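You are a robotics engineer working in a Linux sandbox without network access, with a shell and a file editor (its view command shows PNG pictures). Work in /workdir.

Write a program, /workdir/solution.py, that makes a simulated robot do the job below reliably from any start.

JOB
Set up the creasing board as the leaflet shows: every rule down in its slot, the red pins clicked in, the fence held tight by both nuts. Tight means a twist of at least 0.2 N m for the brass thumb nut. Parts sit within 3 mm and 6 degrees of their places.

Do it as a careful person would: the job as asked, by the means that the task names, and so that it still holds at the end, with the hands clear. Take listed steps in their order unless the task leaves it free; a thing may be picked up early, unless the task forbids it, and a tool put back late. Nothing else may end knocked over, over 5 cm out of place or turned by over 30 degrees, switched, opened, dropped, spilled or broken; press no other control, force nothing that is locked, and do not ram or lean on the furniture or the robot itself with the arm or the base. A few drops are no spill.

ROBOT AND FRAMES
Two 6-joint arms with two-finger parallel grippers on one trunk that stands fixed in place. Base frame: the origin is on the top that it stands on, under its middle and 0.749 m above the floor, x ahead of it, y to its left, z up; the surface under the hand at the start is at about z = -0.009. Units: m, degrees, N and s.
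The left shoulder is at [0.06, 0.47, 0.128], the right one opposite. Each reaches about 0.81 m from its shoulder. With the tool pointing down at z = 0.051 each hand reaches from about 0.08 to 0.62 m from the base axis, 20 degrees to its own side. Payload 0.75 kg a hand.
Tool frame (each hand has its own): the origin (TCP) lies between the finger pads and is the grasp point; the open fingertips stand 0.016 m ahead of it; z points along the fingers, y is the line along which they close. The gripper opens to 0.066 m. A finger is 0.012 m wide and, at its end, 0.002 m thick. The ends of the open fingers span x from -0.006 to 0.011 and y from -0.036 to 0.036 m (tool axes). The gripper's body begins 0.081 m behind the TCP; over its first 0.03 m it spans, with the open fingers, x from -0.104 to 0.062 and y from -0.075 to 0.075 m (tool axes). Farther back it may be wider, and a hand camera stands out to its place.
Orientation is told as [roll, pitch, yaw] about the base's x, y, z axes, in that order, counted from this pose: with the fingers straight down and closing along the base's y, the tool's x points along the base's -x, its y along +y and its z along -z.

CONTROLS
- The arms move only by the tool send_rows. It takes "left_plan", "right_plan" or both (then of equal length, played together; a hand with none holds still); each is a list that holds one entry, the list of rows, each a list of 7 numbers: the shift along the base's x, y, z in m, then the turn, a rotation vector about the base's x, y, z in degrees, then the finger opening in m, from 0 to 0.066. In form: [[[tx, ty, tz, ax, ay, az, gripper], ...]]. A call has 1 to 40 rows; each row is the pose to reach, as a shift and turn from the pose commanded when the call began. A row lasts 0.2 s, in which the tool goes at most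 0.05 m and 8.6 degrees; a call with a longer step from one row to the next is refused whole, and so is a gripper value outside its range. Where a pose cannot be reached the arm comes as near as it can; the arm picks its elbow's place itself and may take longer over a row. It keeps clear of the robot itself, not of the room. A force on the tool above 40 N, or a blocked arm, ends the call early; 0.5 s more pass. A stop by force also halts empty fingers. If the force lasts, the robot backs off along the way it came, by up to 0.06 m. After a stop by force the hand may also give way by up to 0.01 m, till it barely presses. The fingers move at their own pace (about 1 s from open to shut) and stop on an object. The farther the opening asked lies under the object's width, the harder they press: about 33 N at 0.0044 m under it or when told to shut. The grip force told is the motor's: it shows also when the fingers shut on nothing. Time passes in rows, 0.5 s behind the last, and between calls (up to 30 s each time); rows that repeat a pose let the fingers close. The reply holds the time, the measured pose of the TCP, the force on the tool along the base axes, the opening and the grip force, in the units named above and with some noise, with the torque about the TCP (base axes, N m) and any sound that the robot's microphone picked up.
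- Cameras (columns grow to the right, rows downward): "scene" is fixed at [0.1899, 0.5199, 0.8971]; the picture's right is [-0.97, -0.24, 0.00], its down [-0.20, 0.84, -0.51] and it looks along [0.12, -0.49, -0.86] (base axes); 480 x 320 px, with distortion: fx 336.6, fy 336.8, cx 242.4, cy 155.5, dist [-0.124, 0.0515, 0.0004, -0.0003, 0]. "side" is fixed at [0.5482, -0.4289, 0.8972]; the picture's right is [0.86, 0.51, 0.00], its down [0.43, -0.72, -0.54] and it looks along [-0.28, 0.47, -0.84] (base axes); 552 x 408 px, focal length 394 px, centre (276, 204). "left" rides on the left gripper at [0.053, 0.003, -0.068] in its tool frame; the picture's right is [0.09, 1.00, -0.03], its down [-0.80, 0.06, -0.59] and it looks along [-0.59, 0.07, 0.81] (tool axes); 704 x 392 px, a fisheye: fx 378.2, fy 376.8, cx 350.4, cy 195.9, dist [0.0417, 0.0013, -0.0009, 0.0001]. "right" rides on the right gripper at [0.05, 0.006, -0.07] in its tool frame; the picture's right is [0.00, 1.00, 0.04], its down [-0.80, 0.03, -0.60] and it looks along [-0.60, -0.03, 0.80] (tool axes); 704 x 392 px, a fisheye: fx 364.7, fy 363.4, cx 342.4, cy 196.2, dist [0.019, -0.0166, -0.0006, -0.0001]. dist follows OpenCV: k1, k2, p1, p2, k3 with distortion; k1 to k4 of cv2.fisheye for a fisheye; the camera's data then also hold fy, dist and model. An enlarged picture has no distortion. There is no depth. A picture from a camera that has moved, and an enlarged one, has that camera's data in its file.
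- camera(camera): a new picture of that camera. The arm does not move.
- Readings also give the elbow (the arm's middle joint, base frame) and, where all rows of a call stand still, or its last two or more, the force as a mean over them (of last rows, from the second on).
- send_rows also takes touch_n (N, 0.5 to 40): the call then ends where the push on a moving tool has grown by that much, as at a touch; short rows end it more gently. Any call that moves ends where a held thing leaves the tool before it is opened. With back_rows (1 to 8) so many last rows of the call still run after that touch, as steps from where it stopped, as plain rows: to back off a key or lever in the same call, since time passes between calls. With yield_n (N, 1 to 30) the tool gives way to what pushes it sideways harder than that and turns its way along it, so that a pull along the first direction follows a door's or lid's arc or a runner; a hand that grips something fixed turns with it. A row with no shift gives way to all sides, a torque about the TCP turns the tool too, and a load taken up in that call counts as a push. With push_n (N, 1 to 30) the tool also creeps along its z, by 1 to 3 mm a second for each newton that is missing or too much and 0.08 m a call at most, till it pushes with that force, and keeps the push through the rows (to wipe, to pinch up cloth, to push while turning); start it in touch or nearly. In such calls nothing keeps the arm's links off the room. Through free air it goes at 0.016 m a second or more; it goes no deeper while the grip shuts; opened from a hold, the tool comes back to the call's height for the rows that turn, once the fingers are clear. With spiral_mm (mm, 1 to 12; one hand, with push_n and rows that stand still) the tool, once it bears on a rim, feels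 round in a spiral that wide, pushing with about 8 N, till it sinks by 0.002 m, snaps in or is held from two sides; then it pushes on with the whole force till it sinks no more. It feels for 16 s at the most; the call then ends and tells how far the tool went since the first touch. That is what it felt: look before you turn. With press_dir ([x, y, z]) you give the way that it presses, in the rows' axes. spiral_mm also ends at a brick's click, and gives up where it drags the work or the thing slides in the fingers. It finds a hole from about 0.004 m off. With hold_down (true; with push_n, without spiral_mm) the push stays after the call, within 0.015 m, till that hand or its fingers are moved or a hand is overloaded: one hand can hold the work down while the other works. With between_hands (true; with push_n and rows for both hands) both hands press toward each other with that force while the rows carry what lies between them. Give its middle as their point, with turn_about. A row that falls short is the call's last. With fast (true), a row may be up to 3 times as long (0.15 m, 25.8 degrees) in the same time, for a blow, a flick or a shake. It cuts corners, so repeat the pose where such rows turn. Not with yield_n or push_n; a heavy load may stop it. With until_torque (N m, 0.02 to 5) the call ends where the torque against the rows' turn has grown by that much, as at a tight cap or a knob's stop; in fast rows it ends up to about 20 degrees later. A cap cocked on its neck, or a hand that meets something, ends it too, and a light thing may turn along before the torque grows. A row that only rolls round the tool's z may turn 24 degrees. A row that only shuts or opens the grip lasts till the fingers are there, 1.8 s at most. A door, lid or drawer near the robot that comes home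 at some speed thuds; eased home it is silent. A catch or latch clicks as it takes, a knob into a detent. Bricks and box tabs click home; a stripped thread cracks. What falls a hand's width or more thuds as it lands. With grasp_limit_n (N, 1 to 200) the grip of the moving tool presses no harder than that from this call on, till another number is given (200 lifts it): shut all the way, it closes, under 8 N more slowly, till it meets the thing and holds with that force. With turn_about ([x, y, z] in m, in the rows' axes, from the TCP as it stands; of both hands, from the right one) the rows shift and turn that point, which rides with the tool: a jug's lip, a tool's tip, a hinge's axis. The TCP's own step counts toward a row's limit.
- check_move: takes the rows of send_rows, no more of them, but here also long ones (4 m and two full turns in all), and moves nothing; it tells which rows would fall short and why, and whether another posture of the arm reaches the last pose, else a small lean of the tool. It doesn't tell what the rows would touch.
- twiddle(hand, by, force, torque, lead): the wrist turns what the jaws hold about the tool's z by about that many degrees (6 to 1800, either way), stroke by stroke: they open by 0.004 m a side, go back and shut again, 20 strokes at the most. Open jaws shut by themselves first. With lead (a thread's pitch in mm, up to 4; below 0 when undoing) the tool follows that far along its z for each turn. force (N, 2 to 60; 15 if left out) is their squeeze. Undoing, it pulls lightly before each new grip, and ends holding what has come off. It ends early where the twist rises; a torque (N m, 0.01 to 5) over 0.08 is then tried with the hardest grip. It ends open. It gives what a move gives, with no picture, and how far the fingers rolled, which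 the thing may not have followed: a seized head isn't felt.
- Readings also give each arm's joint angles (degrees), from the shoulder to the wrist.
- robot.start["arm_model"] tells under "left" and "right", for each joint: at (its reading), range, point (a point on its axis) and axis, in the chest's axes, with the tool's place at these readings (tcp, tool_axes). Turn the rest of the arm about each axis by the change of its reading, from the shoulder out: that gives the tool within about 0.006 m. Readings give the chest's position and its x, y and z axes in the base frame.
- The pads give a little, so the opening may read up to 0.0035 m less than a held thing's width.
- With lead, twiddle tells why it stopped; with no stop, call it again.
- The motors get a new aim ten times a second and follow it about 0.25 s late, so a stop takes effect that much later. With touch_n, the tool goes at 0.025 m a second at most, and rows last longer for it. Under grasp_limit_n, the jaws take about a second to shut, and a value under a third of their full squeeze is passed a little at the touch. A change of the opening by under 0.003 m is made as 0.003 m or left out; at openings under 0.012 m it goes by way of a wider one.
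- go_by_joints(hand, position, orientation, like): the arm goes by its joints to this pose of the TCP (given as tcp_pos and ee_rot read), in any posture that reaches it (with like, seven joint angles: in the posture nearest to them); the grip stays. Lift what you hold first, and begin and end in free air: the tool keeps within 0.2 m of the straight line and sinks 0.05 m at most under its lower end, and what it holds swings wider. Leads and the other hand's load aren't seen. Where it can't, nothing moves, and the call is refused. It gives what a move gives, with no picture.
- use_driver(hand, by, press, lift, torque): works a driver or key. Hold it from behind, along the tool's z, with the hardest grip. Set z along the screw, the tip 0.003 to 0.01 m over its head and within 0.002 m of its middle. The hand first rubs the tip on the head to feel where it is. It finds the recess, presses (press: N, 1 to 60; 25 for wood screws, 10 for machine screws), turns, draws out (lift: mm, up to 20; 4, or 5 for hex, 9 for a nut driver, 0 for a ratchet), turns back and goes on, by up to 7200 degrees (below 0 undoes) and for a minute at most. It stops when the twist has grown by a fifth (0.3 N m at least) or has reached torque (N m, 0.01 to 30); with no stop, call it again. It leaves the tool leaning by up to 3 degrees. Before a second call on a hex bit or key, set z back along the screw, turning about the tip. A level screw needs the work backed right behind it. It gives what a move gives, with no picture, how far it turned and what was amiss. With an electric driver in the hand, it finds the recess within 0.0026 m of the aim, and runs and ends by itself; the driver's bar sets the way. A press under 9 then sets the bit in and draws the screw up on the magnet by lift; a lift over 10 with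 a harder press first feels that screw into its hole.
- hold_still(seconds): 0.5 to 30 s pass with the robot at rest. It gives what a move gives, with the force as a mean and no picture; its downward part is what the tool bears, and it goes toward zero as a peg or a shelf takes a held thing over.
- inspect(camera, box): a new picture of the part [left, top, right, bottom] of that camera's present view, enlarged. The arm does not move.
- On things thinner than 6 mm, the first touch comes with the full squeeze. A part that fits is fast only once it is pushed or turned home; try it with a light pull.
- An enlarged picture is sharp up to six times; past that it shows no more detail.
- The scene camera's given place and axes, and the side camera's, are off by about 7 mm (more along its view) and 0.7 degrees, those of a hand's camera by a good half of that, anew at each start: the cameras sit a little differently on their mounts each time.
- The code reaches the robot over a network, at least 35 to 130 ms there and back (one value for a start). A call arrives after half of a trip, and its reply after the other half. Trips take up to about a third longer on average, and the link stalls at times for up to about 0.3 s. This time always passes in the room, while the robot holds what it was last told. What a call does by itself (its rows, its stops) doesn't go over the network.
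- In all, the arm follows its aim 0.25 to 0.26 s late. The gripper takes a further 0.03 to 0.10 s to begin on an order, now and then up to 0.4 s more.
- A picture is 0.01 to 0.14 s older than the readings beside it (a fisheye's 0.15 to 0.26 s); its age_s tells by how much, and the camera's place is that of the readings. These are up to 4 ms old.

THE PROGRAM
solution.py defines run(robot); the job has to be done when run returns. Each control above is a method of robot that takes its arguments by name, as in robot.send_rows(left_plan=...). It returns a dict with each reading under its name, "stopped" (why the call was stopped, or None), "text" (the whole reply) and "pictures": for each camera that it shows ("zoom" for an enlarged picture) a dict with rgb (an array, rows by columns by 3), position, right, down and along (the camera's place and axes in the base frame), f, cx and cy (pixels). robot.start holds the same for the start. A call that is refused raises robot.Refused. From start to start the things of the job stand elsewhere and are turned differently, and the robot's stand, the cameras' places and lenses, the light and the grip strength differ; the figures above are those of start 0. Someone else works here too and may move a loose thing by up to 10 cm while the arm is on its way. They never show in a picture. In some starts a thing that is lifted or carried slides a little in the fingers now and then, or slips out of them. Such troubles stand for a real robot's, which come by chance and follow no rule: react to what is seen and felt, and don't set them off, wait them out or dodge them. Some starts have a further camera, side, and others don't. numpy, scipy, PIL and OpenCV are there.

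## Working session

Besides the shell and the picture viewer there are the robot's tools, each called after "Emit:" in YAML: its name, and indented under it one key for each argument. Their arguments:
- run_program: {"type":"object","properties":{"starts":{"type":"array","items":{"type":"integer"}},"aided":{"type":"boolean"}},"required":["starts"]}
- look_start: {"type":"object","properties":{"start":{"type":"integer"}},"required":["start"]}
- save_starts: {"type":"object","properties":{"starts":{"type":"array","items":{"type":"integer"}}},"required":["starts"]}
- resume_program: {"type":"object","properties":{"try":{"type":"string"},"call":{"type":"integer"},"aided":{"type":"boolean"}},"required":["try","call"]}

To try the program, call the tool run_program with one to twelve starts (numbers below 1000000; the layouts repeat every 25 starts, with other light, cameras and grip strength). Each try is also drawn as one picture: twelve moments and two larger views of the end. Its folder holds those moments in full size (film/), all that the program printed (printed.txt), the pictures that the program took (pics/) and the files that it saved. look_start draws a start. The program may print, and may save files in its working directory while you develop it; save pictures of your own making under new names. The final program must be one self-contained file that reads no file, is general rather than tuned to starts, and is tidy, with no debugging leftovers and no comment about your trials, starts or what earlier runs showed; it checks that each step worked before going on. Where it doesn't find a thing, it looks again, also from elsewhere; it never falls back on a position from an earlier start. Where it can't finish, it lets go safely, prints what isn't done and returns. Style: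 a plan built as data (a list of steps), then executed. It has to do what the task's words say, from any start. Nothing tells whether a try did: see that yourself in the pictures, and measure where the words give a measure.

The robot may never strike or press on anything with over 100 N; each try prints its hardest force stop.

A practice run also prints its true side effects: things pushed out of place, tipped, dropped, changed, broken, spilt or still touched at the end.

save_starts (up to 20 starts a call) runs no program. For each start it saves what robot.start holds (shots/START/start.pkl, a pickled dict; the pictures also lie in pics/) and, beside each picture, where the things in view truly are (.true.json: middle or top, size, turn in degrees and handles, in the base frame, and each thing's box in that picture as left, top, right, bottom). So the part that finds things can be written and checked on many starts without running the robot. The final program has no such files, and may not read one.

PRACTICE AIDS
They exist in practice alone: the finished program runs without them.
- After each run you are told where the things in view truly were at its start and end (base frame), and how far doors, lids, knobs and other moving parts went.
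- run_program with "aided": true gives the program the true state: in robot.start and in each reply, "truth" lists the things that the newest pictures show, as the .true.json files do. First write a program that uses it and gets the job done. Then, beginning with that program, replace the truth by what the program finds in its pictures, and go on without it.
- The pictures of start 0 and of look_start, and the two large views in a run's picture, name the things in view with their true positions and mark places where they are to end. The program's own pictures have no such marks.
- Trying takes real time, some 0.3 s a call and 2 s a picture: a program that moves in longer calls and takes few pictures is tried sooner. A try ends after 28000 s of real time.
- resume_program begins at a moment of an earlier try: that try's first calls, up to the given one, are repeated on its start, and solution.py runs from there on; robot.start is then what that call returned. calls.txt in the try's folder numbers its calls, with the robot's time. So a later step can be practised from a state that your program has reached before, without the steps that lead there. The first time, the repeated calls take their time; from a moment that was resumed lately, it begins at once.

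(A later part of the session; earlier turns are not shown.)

View /workdir/v/s507.png

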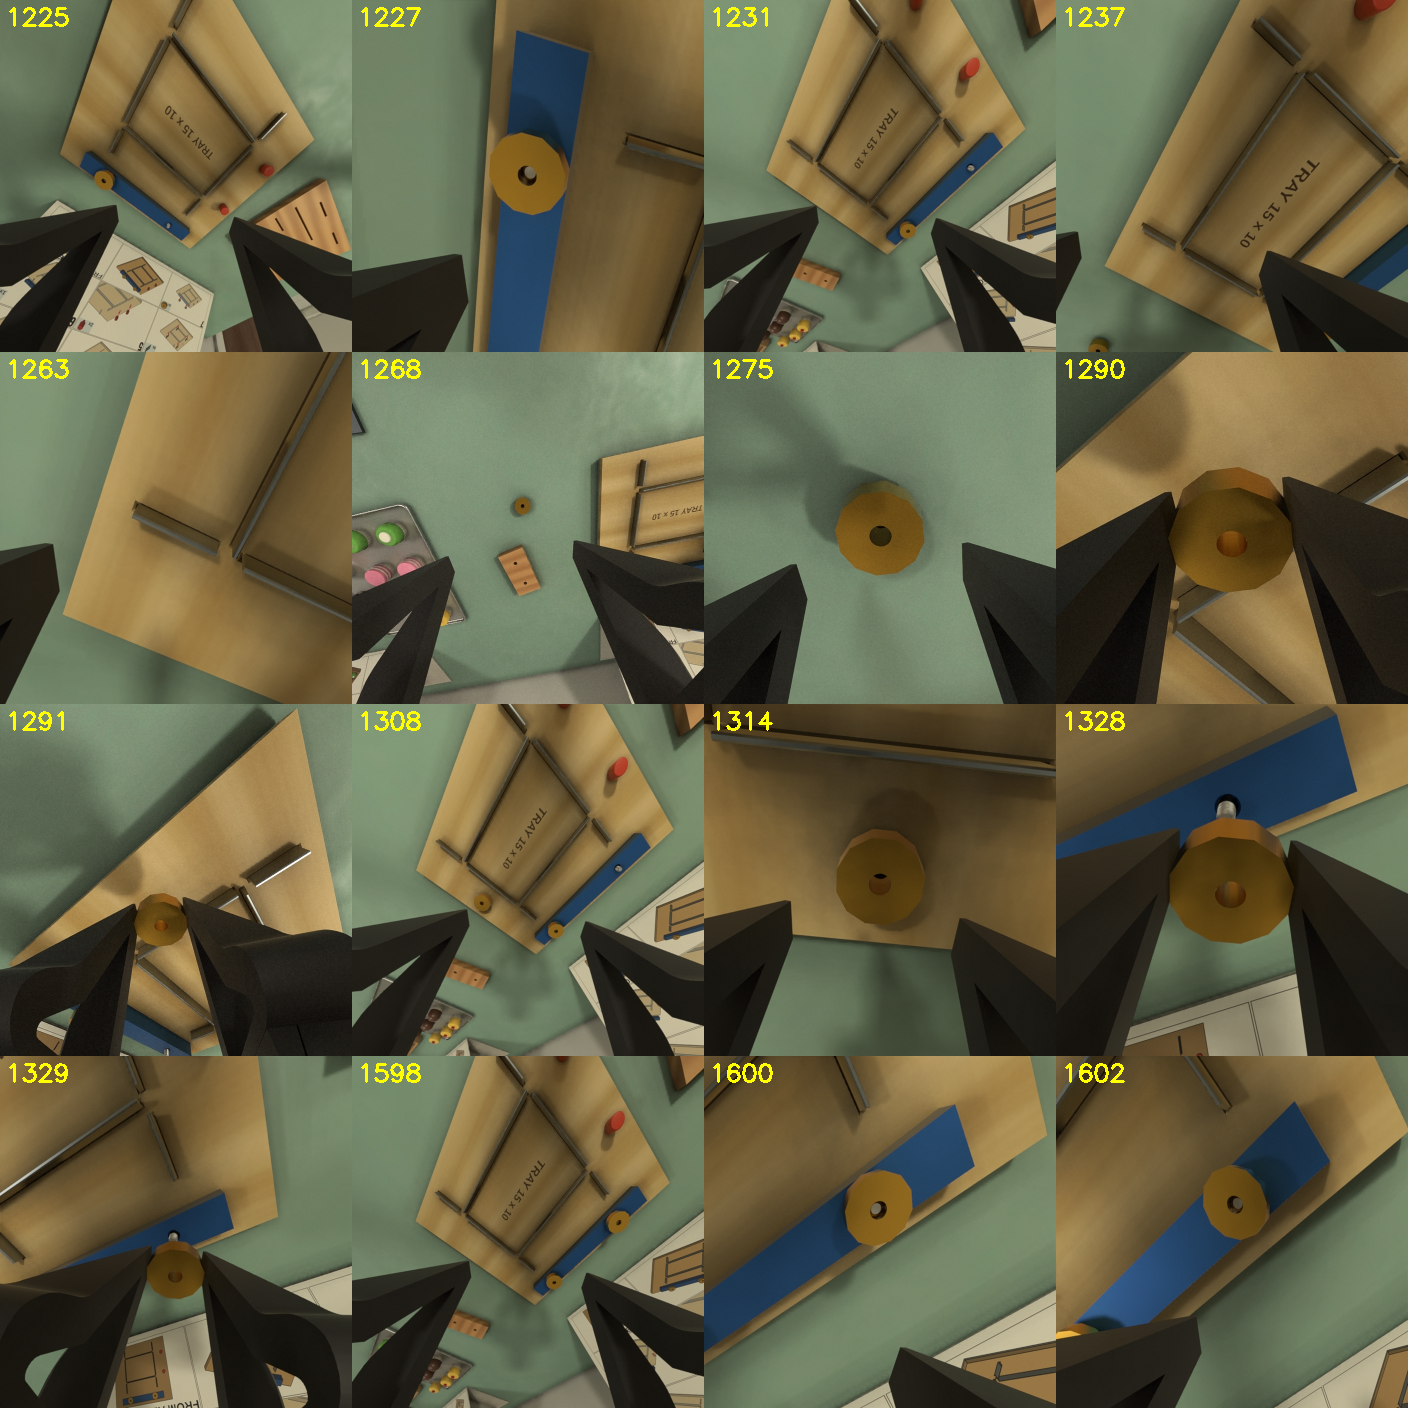

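View /workdir/v/s507b.png

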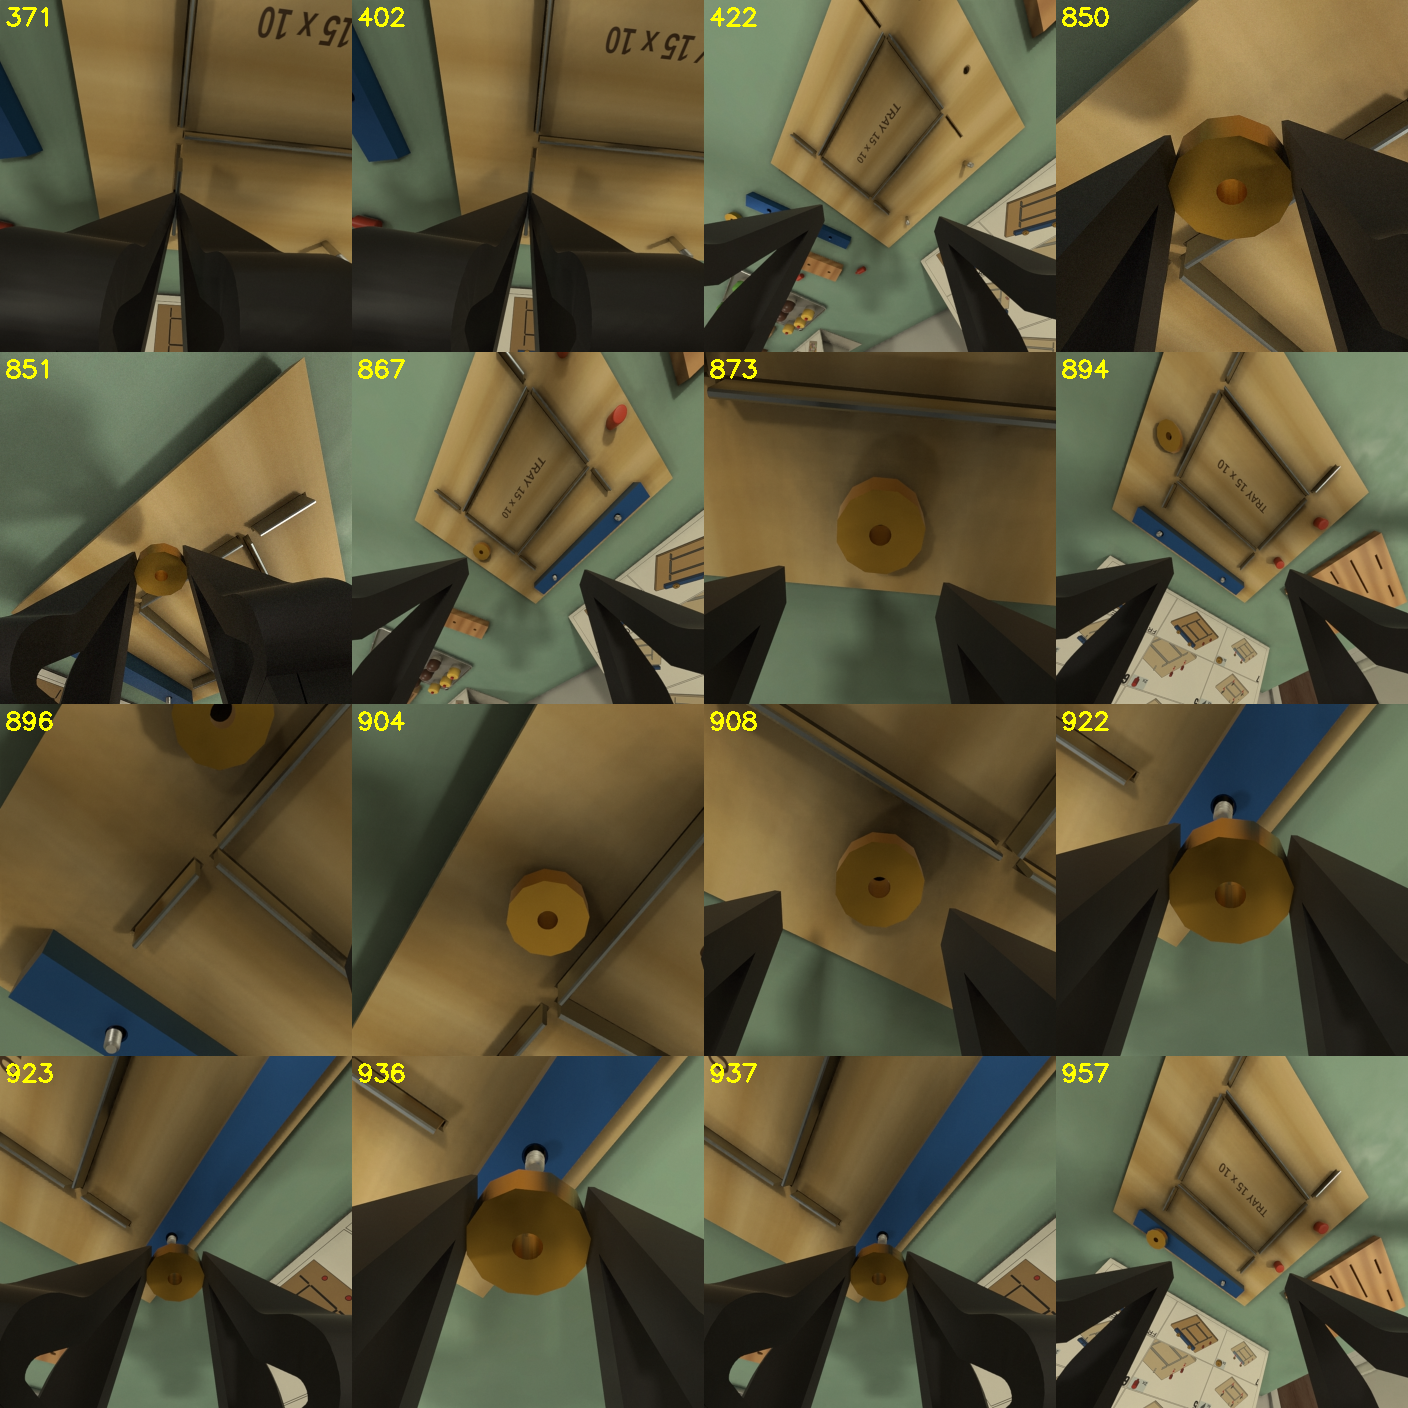

